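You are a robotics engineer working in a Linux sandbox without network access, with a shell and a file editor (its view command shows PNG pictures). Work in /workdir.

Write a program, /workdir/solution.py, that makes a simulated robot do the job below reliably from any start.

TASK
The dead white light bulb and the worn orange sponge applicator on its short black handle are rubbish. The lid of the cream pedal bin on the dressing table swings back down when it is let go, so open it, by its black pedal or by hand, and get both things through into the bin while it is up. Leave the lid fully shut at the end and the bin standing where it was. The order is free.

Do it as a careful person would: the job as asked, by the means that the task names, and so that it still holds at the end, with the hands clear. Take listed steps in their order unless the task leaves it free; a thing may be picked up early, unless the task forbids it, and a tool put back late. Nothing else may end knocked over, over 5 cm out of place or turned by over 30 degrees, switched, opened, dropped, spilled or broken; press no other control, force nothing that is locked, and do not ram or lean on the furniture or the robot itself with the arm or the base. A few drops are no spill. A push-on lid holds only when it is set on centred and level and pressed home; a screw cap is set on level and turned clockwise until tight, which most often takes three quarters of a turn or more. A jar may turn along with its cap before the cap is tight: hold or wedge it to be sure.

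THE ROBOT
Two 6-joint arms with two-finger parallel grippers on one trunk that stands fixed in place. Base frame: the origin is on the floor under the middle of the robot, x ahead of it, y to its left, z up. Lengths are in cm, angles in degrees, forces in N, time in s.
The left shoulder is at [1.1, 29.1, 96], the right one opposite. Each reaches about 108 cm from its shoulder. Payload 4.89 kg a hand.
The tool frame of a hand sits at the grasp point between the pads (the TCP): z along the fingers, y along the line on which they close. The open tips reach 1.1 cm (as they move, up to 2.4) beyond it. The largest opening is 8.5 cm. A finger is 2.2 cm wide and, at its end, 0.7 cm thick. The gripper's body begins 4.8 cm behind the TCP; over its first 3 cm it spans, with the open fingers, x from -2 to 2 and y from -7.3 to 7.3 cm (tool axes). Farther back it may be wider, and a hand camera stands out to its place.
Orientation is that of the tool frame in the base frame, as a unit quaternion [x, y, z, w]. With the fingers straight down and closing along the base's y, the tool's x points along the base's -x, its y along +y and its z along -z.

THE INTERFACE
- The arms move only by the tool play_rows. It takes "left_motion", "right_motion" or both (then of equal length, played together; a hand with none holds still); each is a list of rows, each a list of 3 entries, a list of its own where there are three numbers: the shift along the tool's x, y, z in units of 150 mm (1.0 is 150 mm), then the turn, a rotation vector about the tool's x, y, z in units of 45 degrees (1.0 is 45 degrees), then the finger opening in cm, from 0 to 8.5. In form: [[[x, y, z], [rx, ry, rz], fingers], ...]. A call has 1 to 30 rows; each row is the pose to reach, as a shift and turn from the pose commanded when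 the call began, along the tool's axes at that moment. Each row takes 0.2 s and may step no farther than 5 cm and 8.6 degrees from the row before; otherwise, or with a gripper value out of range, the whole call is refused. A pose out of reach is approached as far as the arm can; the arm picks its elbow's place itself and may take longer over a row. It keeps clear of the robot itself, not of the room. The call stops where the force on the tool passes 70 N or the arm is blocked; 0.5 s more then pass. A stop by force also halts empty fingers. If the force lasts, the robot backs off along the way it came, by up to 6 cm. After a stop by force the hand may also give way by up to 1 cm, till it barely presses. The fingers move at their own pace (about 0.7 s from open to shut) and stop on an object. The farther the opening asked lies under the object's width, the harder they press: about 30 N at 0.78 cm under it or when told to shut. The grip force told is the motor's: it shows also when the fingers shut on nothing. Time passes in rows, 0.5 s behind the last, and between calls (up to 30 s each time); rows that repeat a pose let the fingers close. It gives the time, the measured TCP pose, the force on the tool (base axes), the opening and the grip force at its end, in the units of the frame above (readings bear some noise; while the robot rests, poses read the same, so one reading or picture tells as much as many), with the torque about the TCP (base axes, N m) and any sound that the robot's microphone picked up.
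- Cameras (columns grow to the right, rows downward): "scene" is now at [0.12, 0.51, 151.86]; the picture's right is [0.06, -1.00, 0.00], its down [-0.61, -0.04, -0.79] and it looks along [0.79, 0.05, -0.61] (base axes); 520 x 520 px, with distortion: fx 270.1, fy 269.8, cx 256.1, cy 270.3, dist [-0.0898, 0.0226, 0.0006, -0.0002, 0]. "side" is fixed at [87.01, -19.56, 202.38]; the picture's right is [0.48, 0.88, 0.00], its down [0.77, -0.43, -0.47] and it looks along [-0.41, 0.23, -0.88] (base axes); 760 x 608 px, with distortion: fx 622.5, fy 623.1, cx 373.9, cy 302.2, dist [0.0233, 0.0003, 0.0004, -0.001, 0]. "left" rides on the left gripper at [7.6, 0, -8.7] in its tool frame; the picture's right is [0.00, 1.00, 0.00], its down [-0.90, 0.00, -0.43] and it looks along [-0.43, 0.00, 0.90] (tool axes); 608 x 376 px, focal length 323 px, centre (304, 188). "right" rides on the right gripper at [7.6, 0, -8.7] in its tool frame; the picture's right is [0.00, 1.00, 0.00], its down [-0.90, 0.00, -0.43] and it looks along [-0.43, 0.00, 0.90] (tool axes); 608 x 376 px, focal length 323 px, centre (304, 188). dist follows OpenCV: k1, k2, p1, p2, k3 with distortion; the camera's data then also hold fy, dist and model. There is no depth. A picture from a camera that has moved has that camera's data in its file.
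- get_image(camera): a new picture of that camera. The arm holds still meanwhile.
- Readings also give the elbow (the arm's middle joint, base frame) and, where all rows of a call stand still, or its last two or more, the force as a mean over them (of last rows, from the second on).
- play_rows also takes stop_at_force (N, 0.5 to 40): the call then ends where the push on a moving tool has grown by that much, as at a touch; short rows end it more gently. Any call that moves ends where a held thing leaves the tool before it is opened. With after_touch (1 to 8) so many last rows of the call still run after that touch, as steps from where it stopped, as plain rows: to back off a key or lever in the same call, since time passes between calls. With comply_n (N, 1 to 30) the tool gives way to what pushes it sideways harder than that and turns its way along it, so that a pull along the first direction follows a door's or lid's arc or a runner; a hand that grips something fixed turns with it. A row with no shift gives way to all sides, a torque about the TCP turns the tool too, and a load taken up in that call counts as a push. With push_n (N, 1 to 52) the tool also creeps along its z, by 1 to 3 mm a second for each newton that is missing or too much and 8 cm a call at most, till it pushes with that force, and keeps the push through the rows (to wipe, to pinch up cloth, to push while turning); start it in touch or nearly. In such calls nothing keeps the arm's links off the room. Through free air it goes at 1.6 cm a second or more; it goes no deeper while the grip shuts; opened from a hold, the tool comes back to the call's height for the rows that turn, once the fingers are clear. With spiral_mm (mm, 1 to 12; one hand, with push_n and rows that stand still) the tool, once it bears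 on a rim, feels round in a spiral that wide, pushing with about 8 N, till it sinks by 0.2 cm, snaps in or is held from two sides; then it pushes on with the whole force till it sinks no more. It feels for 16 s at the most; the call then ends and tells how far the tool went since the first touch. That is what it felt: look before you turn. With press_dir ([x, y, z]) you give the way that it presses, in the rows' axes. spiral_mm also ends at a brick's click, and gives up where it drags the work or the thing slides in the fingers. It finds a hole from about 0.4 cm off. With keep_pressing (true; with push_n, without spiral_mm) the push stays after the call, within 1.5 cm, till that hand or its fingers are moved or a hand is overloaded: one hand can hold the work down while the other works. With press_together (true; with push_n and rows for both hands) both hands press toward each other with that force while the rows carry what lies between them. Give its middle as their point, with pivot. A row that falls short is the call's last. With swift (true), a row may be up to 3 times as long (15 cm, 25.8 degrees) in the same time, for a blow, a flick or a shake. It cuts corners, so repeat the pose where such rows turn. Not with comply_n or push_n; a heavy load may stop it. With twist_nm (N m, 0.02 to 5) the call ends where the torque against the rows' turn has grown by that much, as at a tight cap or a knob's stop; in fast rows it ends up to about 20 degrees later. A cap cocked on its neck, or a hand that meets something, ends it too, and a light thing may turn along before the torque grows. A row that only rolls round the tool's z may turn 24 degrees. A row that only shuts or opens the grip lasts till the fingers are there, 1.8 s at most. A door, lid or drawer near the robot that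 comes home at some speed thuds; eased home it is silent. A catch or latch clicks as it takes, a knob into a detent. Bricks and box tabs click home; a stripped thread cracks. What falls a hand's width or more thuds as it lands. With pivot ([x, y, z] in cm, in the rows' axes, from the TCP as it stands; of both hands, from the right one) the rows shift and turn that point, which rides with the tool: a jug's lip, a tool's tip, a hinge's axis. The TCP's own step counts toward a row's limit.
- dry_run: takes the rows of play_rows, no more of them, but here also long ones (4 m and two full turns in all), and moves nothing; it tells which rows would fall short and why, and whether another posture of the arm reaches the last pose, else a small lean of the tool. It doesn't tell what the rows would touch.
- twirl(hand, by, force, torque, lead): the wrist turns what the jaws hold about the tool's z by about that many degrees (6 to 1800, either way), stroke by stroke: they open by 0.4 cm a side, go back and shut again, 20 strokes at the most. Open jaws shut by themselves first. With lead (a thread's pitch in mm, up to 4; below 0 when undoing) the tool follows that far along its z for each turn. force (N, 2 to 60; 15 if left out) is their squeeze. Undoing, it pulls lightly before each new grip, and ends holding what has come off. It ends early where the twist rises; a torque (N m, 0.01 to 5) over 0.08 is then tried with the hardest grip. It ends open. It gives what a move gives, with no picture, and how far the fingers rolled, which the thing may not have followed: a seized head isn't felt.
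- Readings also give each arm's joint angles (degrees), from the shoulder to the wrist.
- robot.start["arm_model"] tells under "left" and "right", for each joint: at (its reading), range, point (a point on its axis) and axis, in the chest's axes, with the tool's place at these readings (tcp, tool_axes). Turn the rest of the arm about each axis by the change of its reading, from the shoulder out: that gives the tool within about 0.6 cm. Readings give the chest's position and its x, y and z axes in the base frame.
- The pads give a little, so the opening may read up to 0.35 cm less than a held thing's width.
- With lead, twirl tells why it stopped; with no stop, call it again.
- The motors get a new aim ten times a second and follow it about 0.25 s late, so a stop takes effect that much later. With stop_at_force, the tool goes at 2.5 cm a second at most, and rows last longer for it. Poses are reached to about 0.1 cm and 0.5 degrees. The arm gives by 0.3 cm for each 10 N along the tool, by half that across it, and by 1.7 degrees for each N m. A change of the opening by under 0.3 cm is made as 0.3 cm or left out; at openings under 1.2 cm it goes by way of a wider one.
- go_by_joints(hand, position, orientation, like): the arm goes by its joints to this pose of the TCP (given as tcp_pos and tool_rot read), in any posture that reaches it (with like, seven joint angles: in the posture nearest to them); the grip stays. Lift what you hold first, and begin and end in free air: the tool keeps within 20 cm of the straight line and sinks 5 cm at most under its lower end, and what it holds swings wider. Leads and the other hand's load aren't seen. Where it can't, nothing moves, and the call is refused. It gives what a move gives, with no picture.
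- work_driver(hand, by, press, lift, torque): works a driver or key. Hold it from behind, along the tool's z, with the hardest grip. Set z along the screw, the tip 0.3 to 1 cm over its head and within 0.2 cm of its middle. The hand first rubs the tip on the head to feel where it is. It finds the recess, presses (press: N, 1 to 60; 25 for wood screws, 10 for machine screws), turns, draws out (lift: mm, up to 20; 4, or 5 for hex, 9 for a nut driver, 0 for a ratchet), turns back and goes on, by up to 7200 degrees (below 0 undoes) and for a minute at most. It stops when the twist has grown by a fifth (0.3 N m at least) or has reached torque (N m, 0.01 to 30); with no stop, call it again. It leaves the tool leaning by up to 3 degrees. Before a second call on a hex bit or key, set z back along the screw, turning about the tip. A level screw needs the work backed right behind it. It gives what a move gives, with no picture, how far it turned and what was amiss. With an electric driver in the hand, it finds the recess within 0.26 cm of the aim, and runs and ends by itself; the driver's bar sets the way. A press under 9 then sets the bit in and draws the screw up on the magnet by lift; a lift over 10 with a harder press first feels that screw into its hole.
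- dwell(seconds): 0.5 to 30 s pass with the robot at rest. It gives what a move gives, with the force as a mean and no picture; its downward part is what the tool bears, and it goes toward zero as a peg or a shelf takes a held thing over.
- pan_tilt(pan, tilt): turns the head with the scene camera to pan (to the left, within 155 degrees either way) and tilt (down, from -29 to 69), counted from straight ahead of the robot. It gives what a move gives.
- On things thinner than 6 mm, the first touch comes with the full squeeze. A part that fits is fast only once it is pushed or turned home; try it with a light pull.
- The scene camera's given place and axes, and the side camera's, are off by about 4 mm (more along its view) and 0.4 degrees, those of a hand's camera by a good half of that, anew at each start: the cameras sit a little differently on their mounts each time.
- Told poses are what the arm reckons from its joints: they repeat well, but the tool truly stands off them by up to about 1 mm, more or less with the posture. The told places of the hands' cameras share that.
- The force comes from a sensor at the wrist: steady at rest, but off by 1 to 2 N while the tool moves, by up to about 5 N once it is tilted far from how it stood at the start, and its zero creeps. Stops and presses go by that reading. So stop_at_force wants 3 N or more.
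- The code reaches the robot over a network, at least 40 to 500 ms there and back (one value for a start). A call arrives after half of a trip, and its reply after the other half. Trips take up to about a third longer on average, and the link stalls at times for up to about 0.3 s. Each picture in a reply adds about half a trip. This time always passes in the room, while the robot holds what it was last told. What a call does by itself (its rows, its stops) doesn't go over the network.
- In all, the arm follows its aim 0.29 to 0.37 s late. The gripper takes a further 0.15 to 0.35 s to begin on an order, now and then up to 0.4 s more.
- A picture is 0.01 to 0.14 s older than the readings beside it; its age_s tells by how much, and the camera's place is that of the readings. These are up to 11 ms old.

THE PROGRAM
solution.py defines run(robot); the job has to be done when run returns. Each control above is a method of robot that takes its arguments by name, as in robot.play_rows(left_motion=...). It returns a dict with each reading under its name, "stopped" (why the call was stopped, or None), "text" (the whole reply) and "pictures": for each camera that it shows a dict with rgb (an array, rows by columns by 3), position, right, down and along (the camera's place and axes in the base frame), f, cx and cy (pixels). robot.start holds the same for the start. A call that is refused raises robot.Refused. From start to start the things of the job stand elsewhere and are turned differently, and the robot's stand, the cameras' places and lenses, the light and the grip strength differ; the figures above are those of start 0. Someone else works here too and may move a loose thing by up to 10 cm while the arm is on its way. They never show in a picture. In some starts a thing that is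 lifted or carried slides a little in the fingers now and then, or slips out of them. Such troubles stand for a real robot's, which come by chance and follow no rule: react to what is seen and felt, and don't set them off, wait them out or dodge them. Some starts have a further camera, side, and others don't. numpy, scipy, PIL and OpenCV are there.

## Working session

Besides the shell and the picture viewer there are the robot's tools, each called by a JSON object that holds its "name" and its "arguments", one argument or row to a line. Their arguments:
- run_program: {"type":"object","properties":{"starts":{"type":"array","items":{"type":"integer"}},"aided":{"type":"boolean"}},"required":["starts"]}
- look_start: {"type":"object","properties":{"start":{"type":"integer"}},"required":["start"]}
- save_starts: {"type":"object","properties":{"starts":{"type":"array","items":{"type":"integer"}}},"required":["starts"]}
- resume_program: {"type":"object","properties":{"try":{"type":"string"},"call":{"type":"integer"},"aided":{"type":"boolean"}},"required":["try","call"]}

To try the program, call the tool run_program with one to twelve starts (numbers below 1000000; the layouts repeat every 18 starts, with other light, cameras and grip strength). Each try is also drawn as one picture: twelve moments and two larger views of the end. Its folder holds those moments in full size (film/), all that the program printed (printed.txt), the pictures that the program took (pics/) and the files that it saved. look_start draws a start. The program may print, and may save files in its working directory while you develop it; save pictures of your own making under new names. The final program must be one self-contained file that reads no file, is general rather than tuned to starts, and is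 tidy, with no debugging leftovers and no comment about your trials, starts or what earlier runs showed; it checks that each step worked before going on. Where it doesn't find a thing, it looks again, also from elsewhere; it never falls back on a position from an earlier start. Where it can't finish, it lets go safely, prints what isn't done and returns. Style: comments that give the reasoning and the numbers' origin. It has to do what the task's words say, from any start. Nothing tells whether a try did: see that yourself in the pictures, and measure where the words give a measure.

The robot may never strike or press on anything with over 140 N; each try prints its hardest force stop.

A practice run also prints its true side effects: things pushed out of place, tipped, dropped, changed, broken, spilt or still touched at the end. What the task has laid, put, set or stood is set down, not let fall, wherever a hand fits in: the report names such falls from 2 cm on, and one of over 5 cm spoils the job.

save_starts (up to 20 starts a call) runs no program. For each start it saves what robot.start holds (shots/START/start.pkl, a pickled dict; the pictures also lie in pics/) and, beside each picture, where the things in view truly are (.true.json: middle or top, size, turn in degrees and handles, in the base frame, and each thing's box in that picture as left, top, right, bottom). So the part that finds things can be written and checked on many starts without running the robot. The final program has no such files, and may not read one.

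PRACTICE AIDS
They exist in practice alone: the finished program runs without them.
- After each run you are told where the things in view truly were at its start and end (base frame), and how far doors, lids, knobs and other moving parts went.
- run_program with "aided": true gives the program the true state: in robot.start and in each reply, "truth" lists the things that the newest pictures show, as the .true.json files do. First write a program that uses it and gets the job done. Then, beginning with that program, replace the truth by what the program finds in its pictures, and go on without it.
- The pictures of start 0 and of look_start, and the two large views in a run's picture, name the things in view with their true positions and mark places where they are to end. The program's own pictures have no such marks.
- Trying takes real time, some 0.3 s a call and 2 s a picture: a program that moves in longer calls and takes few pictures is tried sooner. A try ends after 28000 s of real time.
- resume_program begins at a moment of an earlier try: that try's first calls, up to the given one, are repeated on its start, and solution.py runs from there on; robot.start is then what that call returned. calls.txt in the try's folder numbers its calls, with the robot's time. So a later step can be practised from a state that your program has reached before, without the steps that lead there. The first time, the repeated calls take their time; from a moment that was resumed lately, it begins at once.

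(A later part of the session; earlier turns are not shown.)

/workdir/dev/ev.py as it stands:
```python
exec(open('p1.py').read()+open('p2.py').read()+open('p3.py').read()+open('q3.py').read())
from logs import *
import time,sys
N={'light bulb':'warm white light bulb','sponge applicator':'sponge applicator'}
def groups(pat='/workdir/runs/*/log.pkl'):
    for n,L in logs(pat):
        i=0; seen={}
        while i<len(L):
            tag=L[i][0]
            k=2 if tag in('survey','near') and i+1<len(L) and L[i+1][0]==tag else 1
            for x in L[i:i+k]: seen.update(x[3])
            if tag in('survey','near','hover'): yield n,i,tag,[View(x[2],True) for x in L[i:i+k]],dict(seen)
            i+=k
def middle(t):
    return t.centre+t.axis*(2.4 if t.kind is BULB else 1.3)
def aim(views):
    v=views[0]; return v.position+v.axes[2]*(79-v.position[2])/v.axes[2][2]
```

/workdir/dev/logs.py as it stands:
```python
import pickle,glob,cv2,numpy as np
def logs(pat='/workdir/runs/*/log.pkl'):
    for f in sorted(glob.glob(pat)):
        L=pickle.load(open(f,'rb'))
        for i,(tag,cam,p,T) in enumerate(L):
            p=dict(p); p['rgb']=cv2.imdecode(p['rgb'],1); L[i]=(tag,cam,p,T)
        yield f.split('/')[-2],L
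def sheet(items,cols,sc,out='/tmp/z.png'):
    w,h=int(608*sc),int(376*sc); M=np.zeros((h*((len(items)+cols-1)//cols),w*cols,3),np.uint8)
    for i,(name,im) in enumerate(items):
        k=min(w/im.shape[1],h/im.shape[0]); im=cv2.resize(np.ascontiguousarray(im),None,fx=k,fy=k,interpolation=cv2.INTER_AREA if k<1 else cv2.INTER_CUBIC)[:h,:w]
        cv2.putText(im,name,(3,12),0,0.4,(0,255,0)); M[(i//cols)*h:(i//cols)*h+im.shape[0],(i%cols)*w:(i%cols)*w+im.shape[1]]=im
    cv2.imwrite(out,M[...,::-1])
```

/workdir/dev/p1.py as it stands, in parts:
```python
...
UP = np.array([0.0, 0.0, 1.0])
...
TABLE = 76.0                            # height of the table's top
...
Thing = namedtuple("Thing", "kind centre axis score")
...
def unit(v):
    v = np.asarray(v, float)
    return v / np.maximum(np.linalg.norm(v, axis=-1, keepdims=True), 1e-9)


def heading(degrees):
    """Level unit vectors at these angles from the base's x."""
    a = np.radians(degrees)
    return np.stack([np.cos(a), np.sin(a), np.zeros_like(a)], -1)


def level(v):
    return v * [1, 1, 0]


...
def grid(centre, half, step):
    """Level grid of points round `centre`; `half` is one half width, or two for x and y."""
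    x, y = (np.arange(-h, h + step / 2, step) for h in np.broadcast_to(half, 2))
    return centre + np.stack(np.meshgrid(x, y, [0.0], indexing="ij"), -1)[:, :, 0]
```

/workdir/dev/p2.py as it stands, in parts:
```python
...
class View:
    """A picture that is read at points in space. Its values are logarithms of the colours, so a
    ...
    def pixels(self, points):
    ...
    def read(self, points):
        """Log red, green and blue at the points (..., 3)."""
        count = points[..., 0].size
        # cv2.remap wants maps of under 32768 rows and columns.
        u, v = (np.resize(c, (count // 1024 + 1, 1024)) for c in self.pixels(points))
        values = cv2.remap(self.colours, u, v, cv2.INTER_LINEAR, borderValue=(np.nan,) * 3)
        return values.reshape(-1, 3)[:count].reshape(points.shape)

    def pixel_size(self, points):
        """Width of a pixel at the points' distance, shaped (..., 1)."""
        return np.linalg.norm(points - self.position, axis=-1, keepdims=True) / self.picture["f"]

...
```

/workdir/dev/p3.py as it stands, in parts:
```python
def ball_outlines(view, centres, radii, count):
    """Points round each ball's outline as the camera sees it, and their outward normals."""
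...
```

View /tmp/z.png

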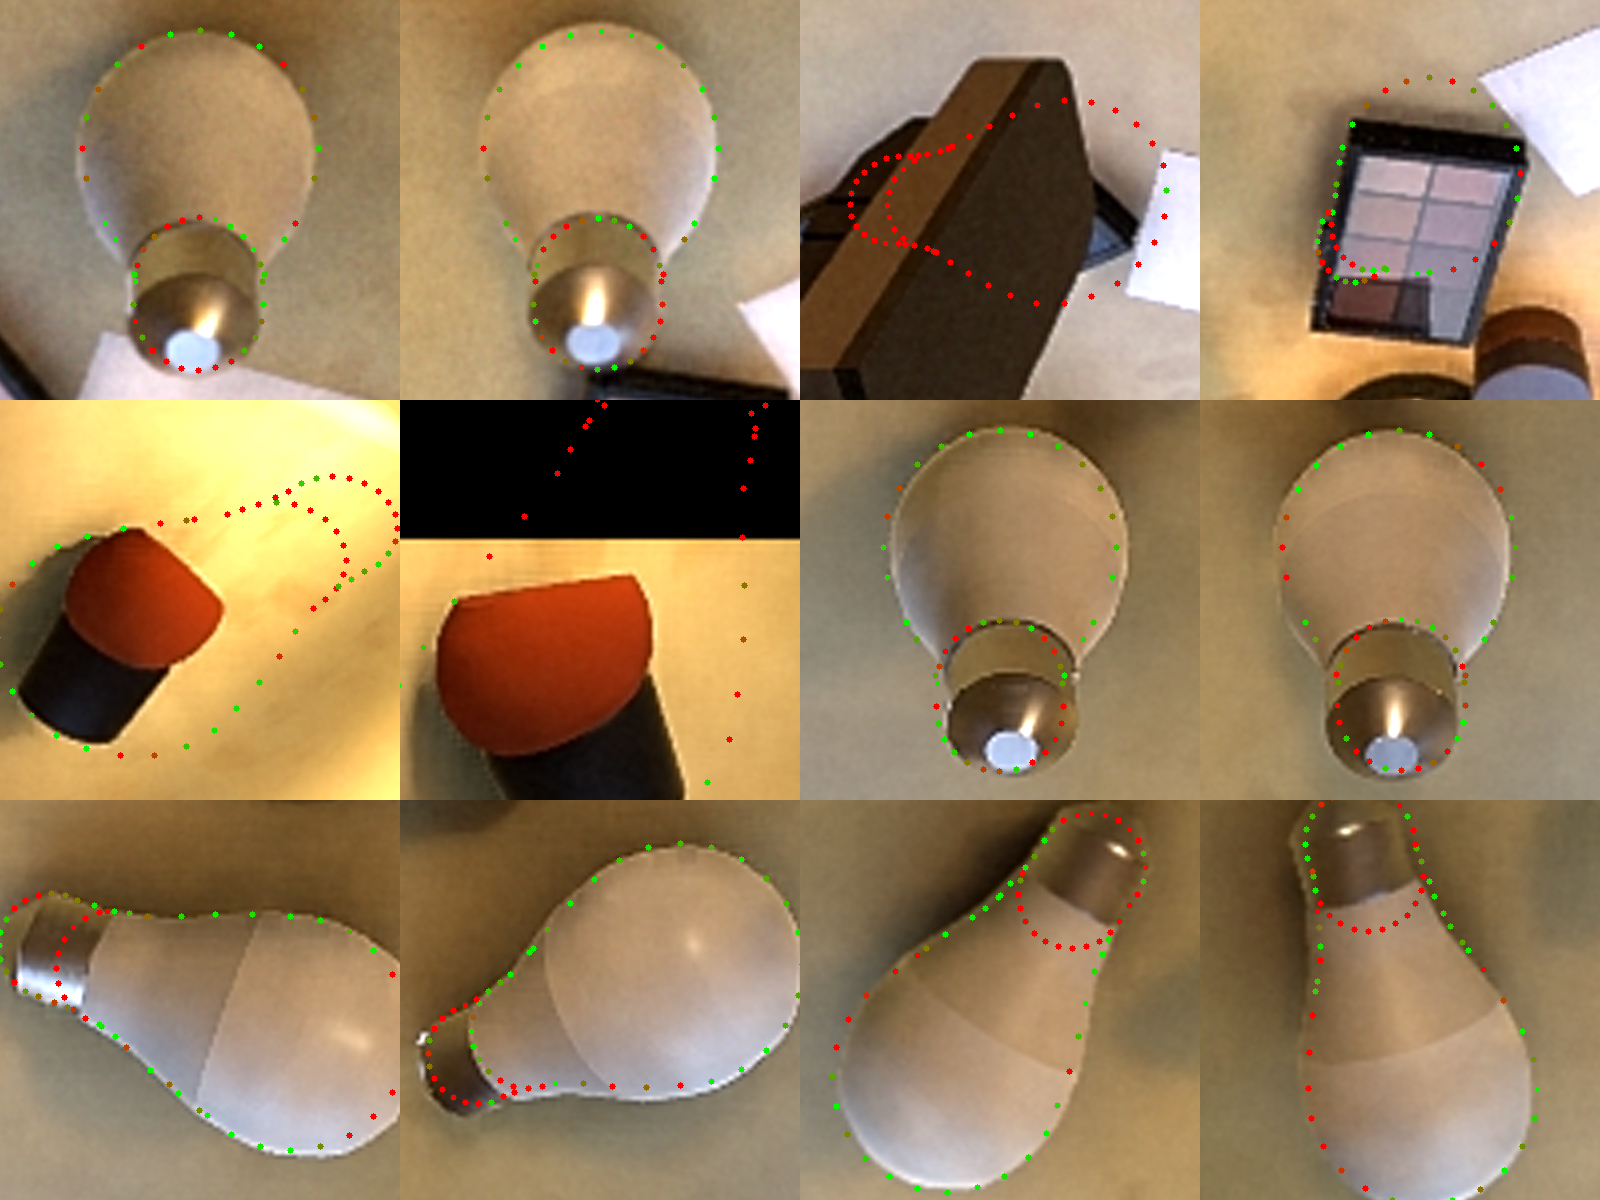

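```bash
cd /workdir/dev; cat > q3.py <<'E'
EPS=0.03; KK=4; GAP=(0.1,0.7); SH=0; BL=0; NC=12; FLOOR=0
def step_across(view, points, way):
    return view.read(points - way) - view.read(points + way)
def any_edge(view, points, normals):
    gap = GAP[0] + GAP[1] * view.pixel_size(points)
    tangents = np.cross(unit(points - view.position), normals)
    da, db = (step_across(view,points,gap*d) - (step_across(view,points,3*gap*d)/3 if SH else 0) for d in (normals, tangents))
    across, along = (da**2).sum(-1), (db**2).sum(-1)
    v=np.maximum((across - KK * along) / (across + KK * along + EPS ** 2),FLOOR)
    return v*(1-BL)+BL*np.tanh(da[...,2]*10)

def colour_edge(cue):
    def f(view, points, normals):
        gap = normals * (0.15 + 1.2 * view.pixel_size(points))
        return np.tanh((view.read(points - gap) - view.read(points + gap)) @ cue)
    return f
BULB = BULB._replace(balls=np.array([[0,2.9],[1.0,2.65],[2.0,2.3],[2.9,1.92],[3.8,1.62],[4.7,1.45],[5.6,1.35],[6.4,1.35]]),body=6,body_cue=any_edge,stem_cue=any_edge,stands=2.85)
SPONGE = SPONGE._replace(balls=np.array([[0,1.78],[1.9,1.45],[3.1,1.45]]),body_cue=colour_edge((2.,-2,0)),stem_cue=colour_edge((-1.2,0,0)))

def round_end_score(view, kind, centres):
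    points, normals = ball_outlines(view, centres, kind.balls[0, 1], 16)
    return np.nan_to_num(kind.body_cue(view, points, normals)).mean(-1)

def outline_score(view, kind, centres, axes):
    along, radii = kind.balls.T
    balls = centres[..., None, :] + along[:, None] * axes[..., None, :]
    points, normals = ball_outlines(view, balls, radii, 36)
    rays, to_balls = unit(points - view.position), balls - view.position
    miss = (to_balls ** 2).sum(-1)[:, None, None] - (rays @ np.swapaxes(to_balls, 1, 2)[:, None]) ** 2
    outer = ~((miss < radii ** 2) & ~np.eye(len(radii), dtype=bool)[:, None]).any(-1)
    votes = np.zeros(outer.shape)
    is_body = (np.arange(len(radii)) < kind.body)[:, None]
    for cue, part in ((kind.body_cue, outer & is_body), (kind.stem_cue, outer & ~is_body)):
        votes[part] = np.nan_to_num(cue(view, points[part], normals[part]))
    return (votes.sum(-1) @ radii) / (outer.sum(-1) @ radii)

def fit_thing(views, kind, centre, axes):
    centres = [centre] * len(views)
    for half, step in ((0.6, 0.2), (0.2, 0.1)):
        axis = axes[sum(outline_score(v, kind, c[None], axes) for v, c in zip(views, centres)).argmax()]
        places = [grid(c, half, step).reshape(-1, 3) for c in centres]
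        scores = np.array([outline_score(v, kind, p, axis[None]) for v, p in zip(views, places)])
        centres = [p[s.argmax()] for p, s in zip(places, scores)]
    best = scores.max(1)
    return Thing(kind, np.average(centres, 0, np.maximum(best, 0.01)), axis, (best.mean(), best.min(), np.linalg.norm(centres[0]-centres[-1])))

def thing_candidates(views, kind, places):
    first, last = kind.balls[0], kind.balls[-1]
    slope = (last[1] - first[1]) / last[0]
    lying = heading(np.arange(0, 360, 5)) * np.sqrt(1 - slope ** 2) + slope * UP
    found = []
    for height, axes in ((kind.stands, kind.upright * UP[None]), (first[1], lying)):
        centres = level(places) + (TABLE + height) * UP
        scores = sum(maximum_filter(round_end_score(v, kind, centres), 2) for v in views)
        scores = scores + 1e-6*np.arange(scores.size).reshape(scores.shape)/scores.size
        peaks = (scores == maximum_filter(scores, 7)) & (scores > 0.1)
        P=centres[peaks]; 
        for i in np.argsort(-scores[peaks])[:NC]:
            found.append(fit_thing(views, kind, P[i], axes))
    return sorted(found, key=lambda thing: -thing.score[0])
E
cat > a.py <<'E'
exec(open('ev.py').read())
G=list(groups()); k=BULB
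def run(tag):
    gs=[];bs=[]; t0=time.time()
    for n,i,tg,views,T in G:
        if tg!=tag: continue
        C=thing_candidates(views,k,grid(np.array([62,-30,0.]),(30,42),0.5) if tag=='survey' else grid(aim(views),(25,20),0.4)); tr=T[N[k.name]]; q=np.array(tr['centre'][:2])
        good=[c for c in C if np.linalg.norm(middle(c)[:2]-q)<5]; bad=[c for c in C if np.linalg.norm(middle(c)[:2]-q)>=5]
        if q[1]<0 and (tag=='survey' or np.linalg.norm(aim(views)[:2]-q)<(4 if tag=='near' else 7)): gs.append((good[0].score if good else (-9,0,0),n,i,tr['tilt'],(middle(good[0])[:2]-q).round(1) if good else np.zeros(2)))
        if bad: bs.append((bad[0].score,n,i,bad[0].centre[:2].round()))
    print(tag,'median',np.median([g[0][0] for g in gs]).round(2),'errs',np.sort([np.linalg.norm(g[4]) for g in gs])[-4:].round(1),round(time.time()-t0))
    for g in sorted(gs,key=lambda b:b[0])[:4]: print('   good',np.round(g[0],2),*g[1:])
    for g in sorted(bs,key=lambda b:b[0])[::-1][:3]: print('   bad',np.round(g[0],2),*g[1:])
for a in sys.argv[1:]:
    exec(a); print(a); run('survey'); run('near'); run('hover')
E
export OMP_NUM_THREADS=1; (python3 a.py "SH=0" "SH=0;EPS=0.05;FLOOR=-0.3" > /tmp/o1 &  python3 a.py  "SH=1;EPS=0.025" "k=SPONGE" > /tmp/o2; wait); cat /tmp/o1 /tmp/o2
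```

```text
SH=0
survey median 0.66 errs [0.4 0.6 0.6 0.8] 36
   good [0.53 0.39 0.14] 006_start10 7 0 [-0.1 -0. ]
   good [0.58 0.56 0.2 ] 007_start6 0 0 [0.1 0.1]
   good [0.58 0.58 0.2 ] 006_start3 2 0 [-0.  -0.4]
   good [0.59 0.54 0.14] 006_start5 2 0 [-0.2 -0. ]
   bad [0.49 0.47 1.03] 007_start7 0 [ 91. -27.]
   bad [0.47 0.47 0.92] 007_start7 8 [ 91. -27.]
   bad [0.47 0.42 0.45] 006_start10 7 [ 47. -13.]
near median 0.69 errs [0.4 0.5 0.6 0.7] 45
   good [0.57 0.57 0.  ] 007_start6 13 104 [ 0.  -0.2]
   good [0.57 0.56 0.1 ] 007_start13 10 104 [ 0.3 -0.2]
   good [0.61 0.61 0.22] 007_start4 10 104 [0.5 0.1]
   good [0.62 0.57 0.14] 007_start6 2 0 [-0.   0.1]
   bad [0.45 0.39 1.03] 007_start8 10 [ 79. -44.]
   bad [0.45 0.39 0.5 ] 006_start10 15 [ 81. -42.]
   bad [0.45 0.38 0.81] 007_start12 12 [ 77. -46.]
hover median 0.68 errs [0.6 0.7 0.9 4.6] 24
   good [0.46 0.46 0.  ] 007_start4 4 67 [4.4 1.2]
   good [0.55 0.55 0.  ] 007_start13 12 104 [ 0.1 -0.3]
   good [0.57 0.57 0.  ] 007_start6 15 104 [-0.  -0.4]
   good [0.59 0.59 0.  ] 007_start4 12 104 [0.1 0.3]
   bad [0.49 0.49 0.  ] 007_start12 14 [ 50. -46.]
   bad [0.48 0.48 0.  ] 007_start4 12 [ 75. -41.]
   bad [0.45 0.45 0.  ] 007_start7 4 [ 70. -51.]
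SH=0;EPS=0.05;FLOOR=-0.3
survey median 0.61 errs [0.5 0.6 0.6 0.8] 34
   good [0.48 0.33 0.14] 006_start10 7 0 [-0.1 -0. ]
   good [0.53 0.48 0.36] 007_start4 8 104 [0.6 0.2]
   good [0.53 0.5  0.2 ] 007_start6 0 0 [0.1 0.1]
   good [0.53 0.51 0.1 ] 007_start6 11 104 [ 0.2 -0.3]
   bad [0.41 0.36 0.64] 007_start7 0 [ 91. -27.]
   bad [0.4  0.37 0.8 ] 006_start2 8 [ 92. -21.]
   bad [0.38 0.33 0.22] 007_start14 0 [55. 10.]
near median 0.66 errs [0.4 0.4 0.6 0.7] 44
   good [0.51 0.51 0.  ] 007_start6 13 104 [ 0.  -0.2]
   good [0.51 0.49 0.1 ] 007_start13 10 104 [ 0.3 -0.2]
   good [0.55 0.55 0.36] 007_start4 10 104 [0.4 0.1]
   good [0.57 0.53 0.14] 007_start6 2 0 [-0.   0.1]
   bad [0.38 0.36 1.28] 007_start8 10 [ 80. -44.]
   bad [0.36 0.27 0.8 ] 007_start12 12 [ 77. -46.]
   bad [0.35 0.28 0.5 ] 006_start10 15 [ 81. -42.]
hover median 0.65 errs [0.6 0.7 0.9 4.9] 22
   good [0.44 0.44 0.  ] 007_start4 4 67 [ 4.9 -0.7]
   good [0.52 0.52 0.  ] 007_start4 12 104 [0.1 0.3]
   good [0.53 0.53 0.  ] 007_start13 12 104 [ 0.2 -0.1]
   good [0.54 0.54 0.  ] 007_start6 15 104 [ 0.2 -0.3]
   bad [0.44 0.44 0.  ] 007_start12 14 [ 50. -46.]
   bad [0.43 0.43 0.  ] 006_start3 6 [ 71. -46.]
   bad [0.38 0.38 0.  ] 007_start7 4 [ 70. -51.]
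SH=1;EPS=0.025
survey median 0.66 errs [0.6 0.6 0.6 0.8] 48
   good [0.57 0.52 0.2 ] 006_start3 2 0 [-0.1 -0.4]
   good [0.6  0.58 0.78] 006_start2 2 0 [0.4 0.7]
   good [0.6  0.49 0.45] 006_start10 7 0 [ 0.1 -0.2]
   good [0.6  0.55 0.8 ] 007_start4 8 104 [0.6 0.2]
   bad [0.63 0.59 1.36] 007_start11 0 [ 86. -63.]
   bad [0.6  0.58 1.36] 007_start12 10 [ 87. -63.]
   bad [0.6  0.53 1.2 ] 006_start3 2 [ 82. -63.]
near median 0.72 errs [0.4 0.5 0.5 0.7] 63
   good [0.62 0.58 0.41] 007_start13 10 104 [ 0.3 -0.2]
   good [0.64 0.63 0.41] 006_start3 4 0 [ 0.1 -0.2]
   good [0.66 0.64 0.54] 006_start1 4 0 [ 0.1 -0.2]
   good [0.67 0.64 0.42] 007_start4 10 104 [-0.1  0.1]
   bad [0.56 0.55 1.04] 006_start5 4 [ 77. -40.]
   bad [0.56 0.56 0.4 ] 006_start10 15 [ 80. -41.]
   bad [0.56 0.48 0.57] 007_start12 12 [ 77. -46.]
hover median 0.72 errs [0.7 0.8 1.1 2.6] 30
   good [0.56 0.56 0.  ] 007_start4 4 67 [ 2.6 -0.1]
   good [0.61 0.61 0.  ] 007_start12 17 104 [0.5 1. ]
   good [0.65 0.65 0.  ] 006_start3 6 0 [-0.2 -0.3]
   good [0.68 0.68 0.  ] 006_start10 6 0 [-0.   0.8]
   bad [0.62 0.62 0.  ] 007_start4 4 [ 65. -37.]
   bad [0.56 0.56 0.  ] 007_start7 12 [ 71. -50.]
   bad [0.52 0.52 0.  ] 007_start12 14 [ 50. -46.]
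k=SPONGE
survey median 0.89 errs [0.6 0.6 0.6 0.6] 15
   good [0.51 0.12 0.42] 007_start13 8 0 [-0.4 -0.1]
   good [0.67 0.43 0.4 ] 007_start8 0 0 [-0.6 -0.2]
   good [0.7  0.5  0.86] 006_start1 2 0 [-0.6 -0.1]
   good [0.7  0.51 0.51] 007_start13 0 0 [-0.4 -0.4]
   bad [0.53 0.52 0.61] 006_start5 8 [ 93. -39.]
   bad [0.51 0.49 0.61] 006_start5 2 [ 92. -39.]
   bad [0.5  0.43 1.22] 006_start2 2 [ 91. -44.]
near median 0.89 errs [0.4 0.4 0.4 0.5] 19
   good [0.85 0.84 0.22] 007_start6 16 86 [ 0.2 -0.2]
   good [0.86 0.84 0.73] 007_start12 15 86 [0.5 0.1]
   good [0.88 0.87 0.41] 007_start7 13 0 [-0.3 -0.2]
   good [0.88 0.88 0.32] 007_start12 5 0 [0.2 0.2]
   bad [0.37 0.35 0.82] 006_start3 4 [ 86. -42.]
   bad [0.36 0.31 0.42] 007_start11 5 [41. -4.]
   bad [0.36 0.35 0.91] 006_start2 10 [ 34. -23.]
hover median 0.85 errs [0.4 0.4 0.5 0.5] 7
   good [0.81 0.81 0.  ] 007_start7 15 0 [-0.3 -0.1]
   good [0.82 0.82 0.  ] 007_start12 17 86 [0.2 0.5]
   good [0.82 0.82 0.  ] 007_start6 18 86 [ 0.3 -0.1]
   good [0.83 0.83 0.  ] 007_start14 15 0 [-0.2  0.4]
   bad [0.42 0.42 0.  ] 006_start9 12 [ 76. -47.]
   bad [0.36 0.36 0.  ] 006_start10 6 [45. -1.]
   bad [0.36 0.36 0.  ] 007_start7 7 [ 35. -22.]
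```

```bash
cd /workdir/dev; cat >> q3.py <<'E'
LONG=1; SIG=0.7; PALE=0
def any_edge(view, points, normals):
    gap = GAP[0] + GAP[1] * view.pixel_size(points)
    tangents = np.cross(unit(points - view.position), normals)
    if LONG==1: da, db = (step_across(view,points,gap*d) for d in (normals, tangents))
    else:
        a,b,c,d=(view.read(points+gap*(i*normals+j*LONG*tangents)) for i,j in ((-1,-1),(-1,1),(1,-1),(1,1)))
        da,db=(a+b-c-d)/2,(a-b+c-d)/2/LONG
    across, along = (da**2).sum(-1), (db**2).sum(-1)
    v=np.maximum((across - KK * along) / (across + KK * along + EPS ** 2),FLOOR)
    return v*(1-BL)+BL*np.tanh(da[...,2]*10)
BULB=BULB._replace(body_cue=any_edge,stem_cue=any_edge)
def fit_thing(views, kind, centre, axes):
    def best_axis():
        return axes[sum(outline_score(v, kind, centre[None], axes) for v in views).argmax()]
    places = grid(centre, 0.6, 0.2).reshape(-1, 3); axis=best_axis()
    centre = places[sum(outline_score(v, kind, places, axis[None]) for v in views).argmax()]
    axis=best_axis()
    places = grid(centre, 0.3, 0.1).reshape(-1, 3)
    scores = np.array([outline_score(v, kind, places, axis[None]) for v in views])
    best = scores.max(1)
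    rough=np.mean([np.nan_to_num(v.read(ball_outlines(v,centre-0.5*axis,1.5,16)[0])[...,0]).std() for v in views])
    return Thing(kind, np.average(places[scores.argmax(1)], 0, np.maximum(best, 0.01)), axis, (best.mean(), best.min(), rough))
E
sed -i "s/; run('hover')//" a.py
export OMP_NUM_THREADS=1; (python3 a.py "EPS=0.04;FLOOR=-0.3" "EPS=0.04;FLOOR=-0.3;BL=0.2" "EPS=0.04;FLOOR=-0.3;BL=0.2;LONG=1.5;KK=9" > /tmp/o1 &  python3 a.py  "EPS=0.04;FLOOR=-0.3;LONG=1.5"  "EPS=0.04;FLOOR=-1;LONG=1.5;KK=6" "EPS=0.04;FLOOR=0;LONG=1.5;KK=12;BL=0" > /tmp/o2; wait); cat /tmp/o1 /tmp/o2
```

```text
EPS=0.04;FLOOR=-0.3
survey median 0.62 errs [0.4 0.6 0.7 0.8] 38
   good [0.49 0.34 0.15] 006_start10 7 0 [-0.2 -0.1]
   good [0.53 0.49 0.07] 007_start4 8 104 [0.6 0.2]
   good [0.54 0.51 0.05] 007_start6 11 104 [ 0.2 -0.3]
   good [0.54 0.51 0.08] 007_start6 0 0 [0.1 0.1]
   bad [0.4  0.34 0.07] 007_start7 0 [ 91. -27.]
   bad [0.39 0.34 0.02] 007_start14 0 [55. 10.]
   bad [0.37 0.25 0.04] 007_start7 8 [ 91. -27.]
near median 0.67 errs [0.3 0.4 0.5 0.6] 48
   good [0.52 0.51 0.08] 007_start6 13 104 [ 0.  -0.2]
   good [0.52 0.5  0.07] 007_start13 10 104 [ 0.2 -0.2]
   good [0.54 0.45 0.05] 007_start12 12 104 [0.4 0.3]
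   good [0.56 0.56 0.1 ] 007_start4 10 104 [0.4 0.1]
   bad [0.38 0.36 0.76] 006_start10 15 [ 79. -40.]
   bad [0.36 0.36 0.88] 007_start8 10 [ 79. -44.]
   bad [0.35 0.34 0.49] 007_start12 12 [ 76. -45.]
EPS=0.04;FLOOR=-0.3;BL=0.2
survey median 0.57 errs [0.5 0.6 0.7 0.8] 36
   good [0.45 0.42 0.08] 007_start6 0 0 [0.1 0.1]
   good [0.47 0.45 0.12] 006_start5 2 0 [-0.3 -0.1]
   good [0.49 0.37 0.15] 006_start10 7 0 [-0.2 -0.1]
   good [0.5  0.46 0.06] 006_start3 2 0 [ 0.  -0.5]
   bad [0.48 0.47 0.02] 007_start14 8 [55. 10.]
   bad [0.46 0.42 0.07] 007_start7 0 [ 91. -27.]
   bad [0.46 0.43 0.02] 007_start14 0 [55. 10.]
near median 0.62 errs [0.4 0.4 0.6 0.6] 50
   good [0.51 0.5  0.06] 007_start13 10 104 [ 0.3 -0.2]
   good [0.51 0.47 0.1 ] 007_start6 2 0 [ 0. -0.]
   good [0.52 0.45 0.09] 006_start3 4 0 [-0.  -0.3]
   good [0.53 0.48 0.09] 007_start12 2 0 [0.5 0.3]
   bad [0.34 0.26 1.29] 007_start14 2 [ 32. -10.]
   bad [0.33 0.31 0.08] 007_start8 13 [ 79. -32.]
   bad [0.33 0.24 0.1 ] 006_start10 9 [ 47. -11.]
EPS=0.04;FLOOR=-0.3;BL=0.2;LONG=1.5;KK=9
survey median 0.5 errs [0.5 0.6 0.6 0.6] 38
   good [0.34 0.33 0.12] 006_start5 2 0 [-0.4 -0.1]
   good [0.36 0.3  0.08] 007_start6 0 0 [0. 0.]
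   good [0.37 0.25 0.12] 007_start4 0 0 [0.2 0.2]
   good [0.4  0.31 0.13] 007_start8 0 0 [-0.2  0.1]
   bad [0.38 0.34 0.68] 007_start14 8 [55. 10.]
   bad [0.38 0.37 0.05] 007_start7 8 [ 91. -27.]
   bad [0.37 0.35 0.02] 007_start14 0 [55. 10.]
near median 0.54 errs [0.4 0.4 0.6 0.7] 41
   good [0.41 0.41 0.09] 007_start4 10 104 [0.4 0.2]
   good [0.45 0.42 0.06] 007_start13 10 104 [ 0.2 -0.2]
   good [0.45 0.38 0.09] 006_start3 4 0 [-0.  -0.3]
   good [0.46 0.42 0.11] 007_start6 2 0 [-0.  0.]
   bad [0.28 0.24 0.08] 007_start8 13 [ 79. -32.]
   bad [0.26 0.17 0.36] 006_start3 4 [ 81. -51.]
   bad [0.25 0.24 1.2 ] 007_start14 2 [ 32. -10.]
EPS=0.04;FLOOR=-0.3;LONG=1.5
survey median 0.62 errs [0.4 0.6 0.6 0.7] 36
   good [0.51 0.33 0.15] 006_start10 7 0 [-0.2 -0.1]
   good [0.53 0.47 0.07] 007_start4 8 104 [0.6 0.2]
   good [0.54 0.48 0.12] 006_start5 2 0 [-0.4 -0.1]
   good [0.55 0.55 0.12] 006_start2 2 0 [0.1 0.4]
   bad [0.44 0.24 0.46] 006_start10 2 [ 92. -46.]
   bad [0.43 0.24 0.45] 006_start10 13 [ 92. -46.]
   bad [0.43 0.22 0.45] 006_start10 7 [ 92. -46.]
near median 0.71 errs [0.4 0.5 0.6 0.6] 49
   good [0.56 0.54 0.05] 007_start12 12 104 [0.3 0.5]
   good [0.57 0.55 0.1 ] 007_start4 10 104 [0.5 0.2]
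   good [0.59 0.57 0.06] 007_start13 10 104 [ 0.3 -0.1]
   good [0.64 0.59 0.11] 007_start6 2 0 [-0.  0.]
   bad [0.4  0.38 0.76] 006_start10 15 [ 79. -40.]
   bad [0.38 0.37 0.22] 007_start8 2 [ 82. -45.]
   bad [0.38 0.33 0.83] 007_start12 2 [ 75. -45.]
EPS=0.04;FLOOR=-1;LONG=1.5;KK=6
survey median 0.51 errs [0.4 0.6 0.7 0.7] 34
   good [0.38 0.3  0.07] 007_start4 8 104 [0.6 0.3]
   good [0.4  0.31 0.12] 006_start5 2 0 [-0.4 -0.1]
   good [0.41 0.4  0.12] 006_start2 2 0 [0.1 0.4]
   good [0.41 0.23 0.15] 006_start10 7 0 [-0.2 -0.1]
   bad [0.34 0.15 0.46] 006_start10 2 [ 92. -46.]
   bad [0.32 0.13 0.45] 006_start10 7 [ 92. -46.]
   bad [0.31 0.13 0.47] 006_start10 13 [ 92. -46.]
near median 0.63 errs [0.3 0.5 0.5 0.6] 44
   good [0.43 0.41 0.05] 007_start12 12 104 [0.3 0.4]
   good [0.44 0.42 0.1 ] 007_start4 10 104 [0.5 0.2]
   good [0.48 0.45 0.07] 007_start13 10 104 [ 0.3 -0.1]
   good [0.53 0.47 0.11] 007_start6 2 0 [-0.  0.]
   bad [0.27 0.26 0.22] 007_start8 2 [ 82. -45.]
   bad [0.24 0.23 0.8 ] 007_start4 10 [ 74. -40.]
   bad [0.23 0.14 0.08] 007_start4 5 [ 76. -39.]
EPS=0.04;FLOOR=0;LONG=1.5;KK=12;BL=0
survey median 0.52 errs [0.4 0.6 0.6 0.7] 36
   good [0.39 0.33 0.12] 006_start5 2 0 [-0.3 -0.1]
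   good [0.4  0.4  0.06] 006_start3 2 0 [-0.1 -0.4]
   good [0.42 0.28 0.16] 006_start10 7 0 [-0.2 -0.1]
   good [0.42 0.38 0.07] 007_start4 8 104 [0.5 0.3]
   bad [0.37 0.37 0.05] 007_start7 8 [ 91. -27.]
   bad [0.36 0.34 0.02] 007_start14 0 [55. 10.]
   bad [0.35 0.33 0.05] 007_start7 0 [ 91. -26.]
near median 0.57 errs [0.4 0.5 0.5 0.5] 41
   good [0.46 0.45 0.1 ] 007_start4 10 104 [0.5 0.1]
   good [0.47 0.47 0.07] 007_start6 13 104 [ 0.  -0.1]
   good [0.49 0.48 0.06] 007_start13 10 104 [ 0.3 -0.1]
   good [0.49 0.48 0.08] 007_start11 2 0 [ 0.1 -0.1]
   bad [0.36 0.23 0.37] 007_start8 10 [ 81. -44.]
   bad [0.34 0.3  0.16] 006_start10 15 [ 81. -41.]
   bad [0.33 0.3  0.2 ] 006_start5 4 [ 76. -39.]
```

```bash
cd /workdir/dev; cat > a.py <<'E'
exec(open('ev.py').read())
ims=[]
for n,L in logs('/workdir/runs/006*/log.pkl'):
    seen={}
    for tag,c,p,T in L:
        seen.update(T)
        if tag=='inside':
            v=View(p,True); P=grid(np.array([*seen['pedal bin']['centre'][:2],80]),15,0.1); u,w=v.pixels(P)
            im=cv2.remap(cv2.GaussianBlur(p['rgb'].astype(np.float32),(0,0),1.2),u,w,cv2.INTER_LINEAR); print(n,im[100:200,100:200].mean((0,1)),'sponge applicator' in T)
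            ims.append(np.clip(im*7,0,255).astype(np.uint8))
M=np.vstack([np.hstack(ims[0::2]),np.hstack(ims[1::2])]); cv2.imwrite('/tmp/z.png',M[...,::-1])
E
python3 a.py; grep -n "heard" -r ../runs/006_start2/printed.txt
```

```text
006_start10 [9.975071  5.7444873 2.83897  ] True
006_start10 [8.51137   4.896793  2.4888468] True
006_start2 [8.905805  6.068199  3.5517402] True
006_start2 [14.073022  9.528463  5.371834] True
006_start3 [15.025721  9.491403  5.170342] True
006_start3 [12.688291  7.209886  4.055352] True
006_start5 [15.064421   9.106124   5.0112276] True
006_start5 [12.834528   7.4191203  4.0834584] True
006_start9 [14.636903   8.43891    4.1867795] True
006_start9 [8.815423 4.570284 2.202149] True
24:heard: thud
```

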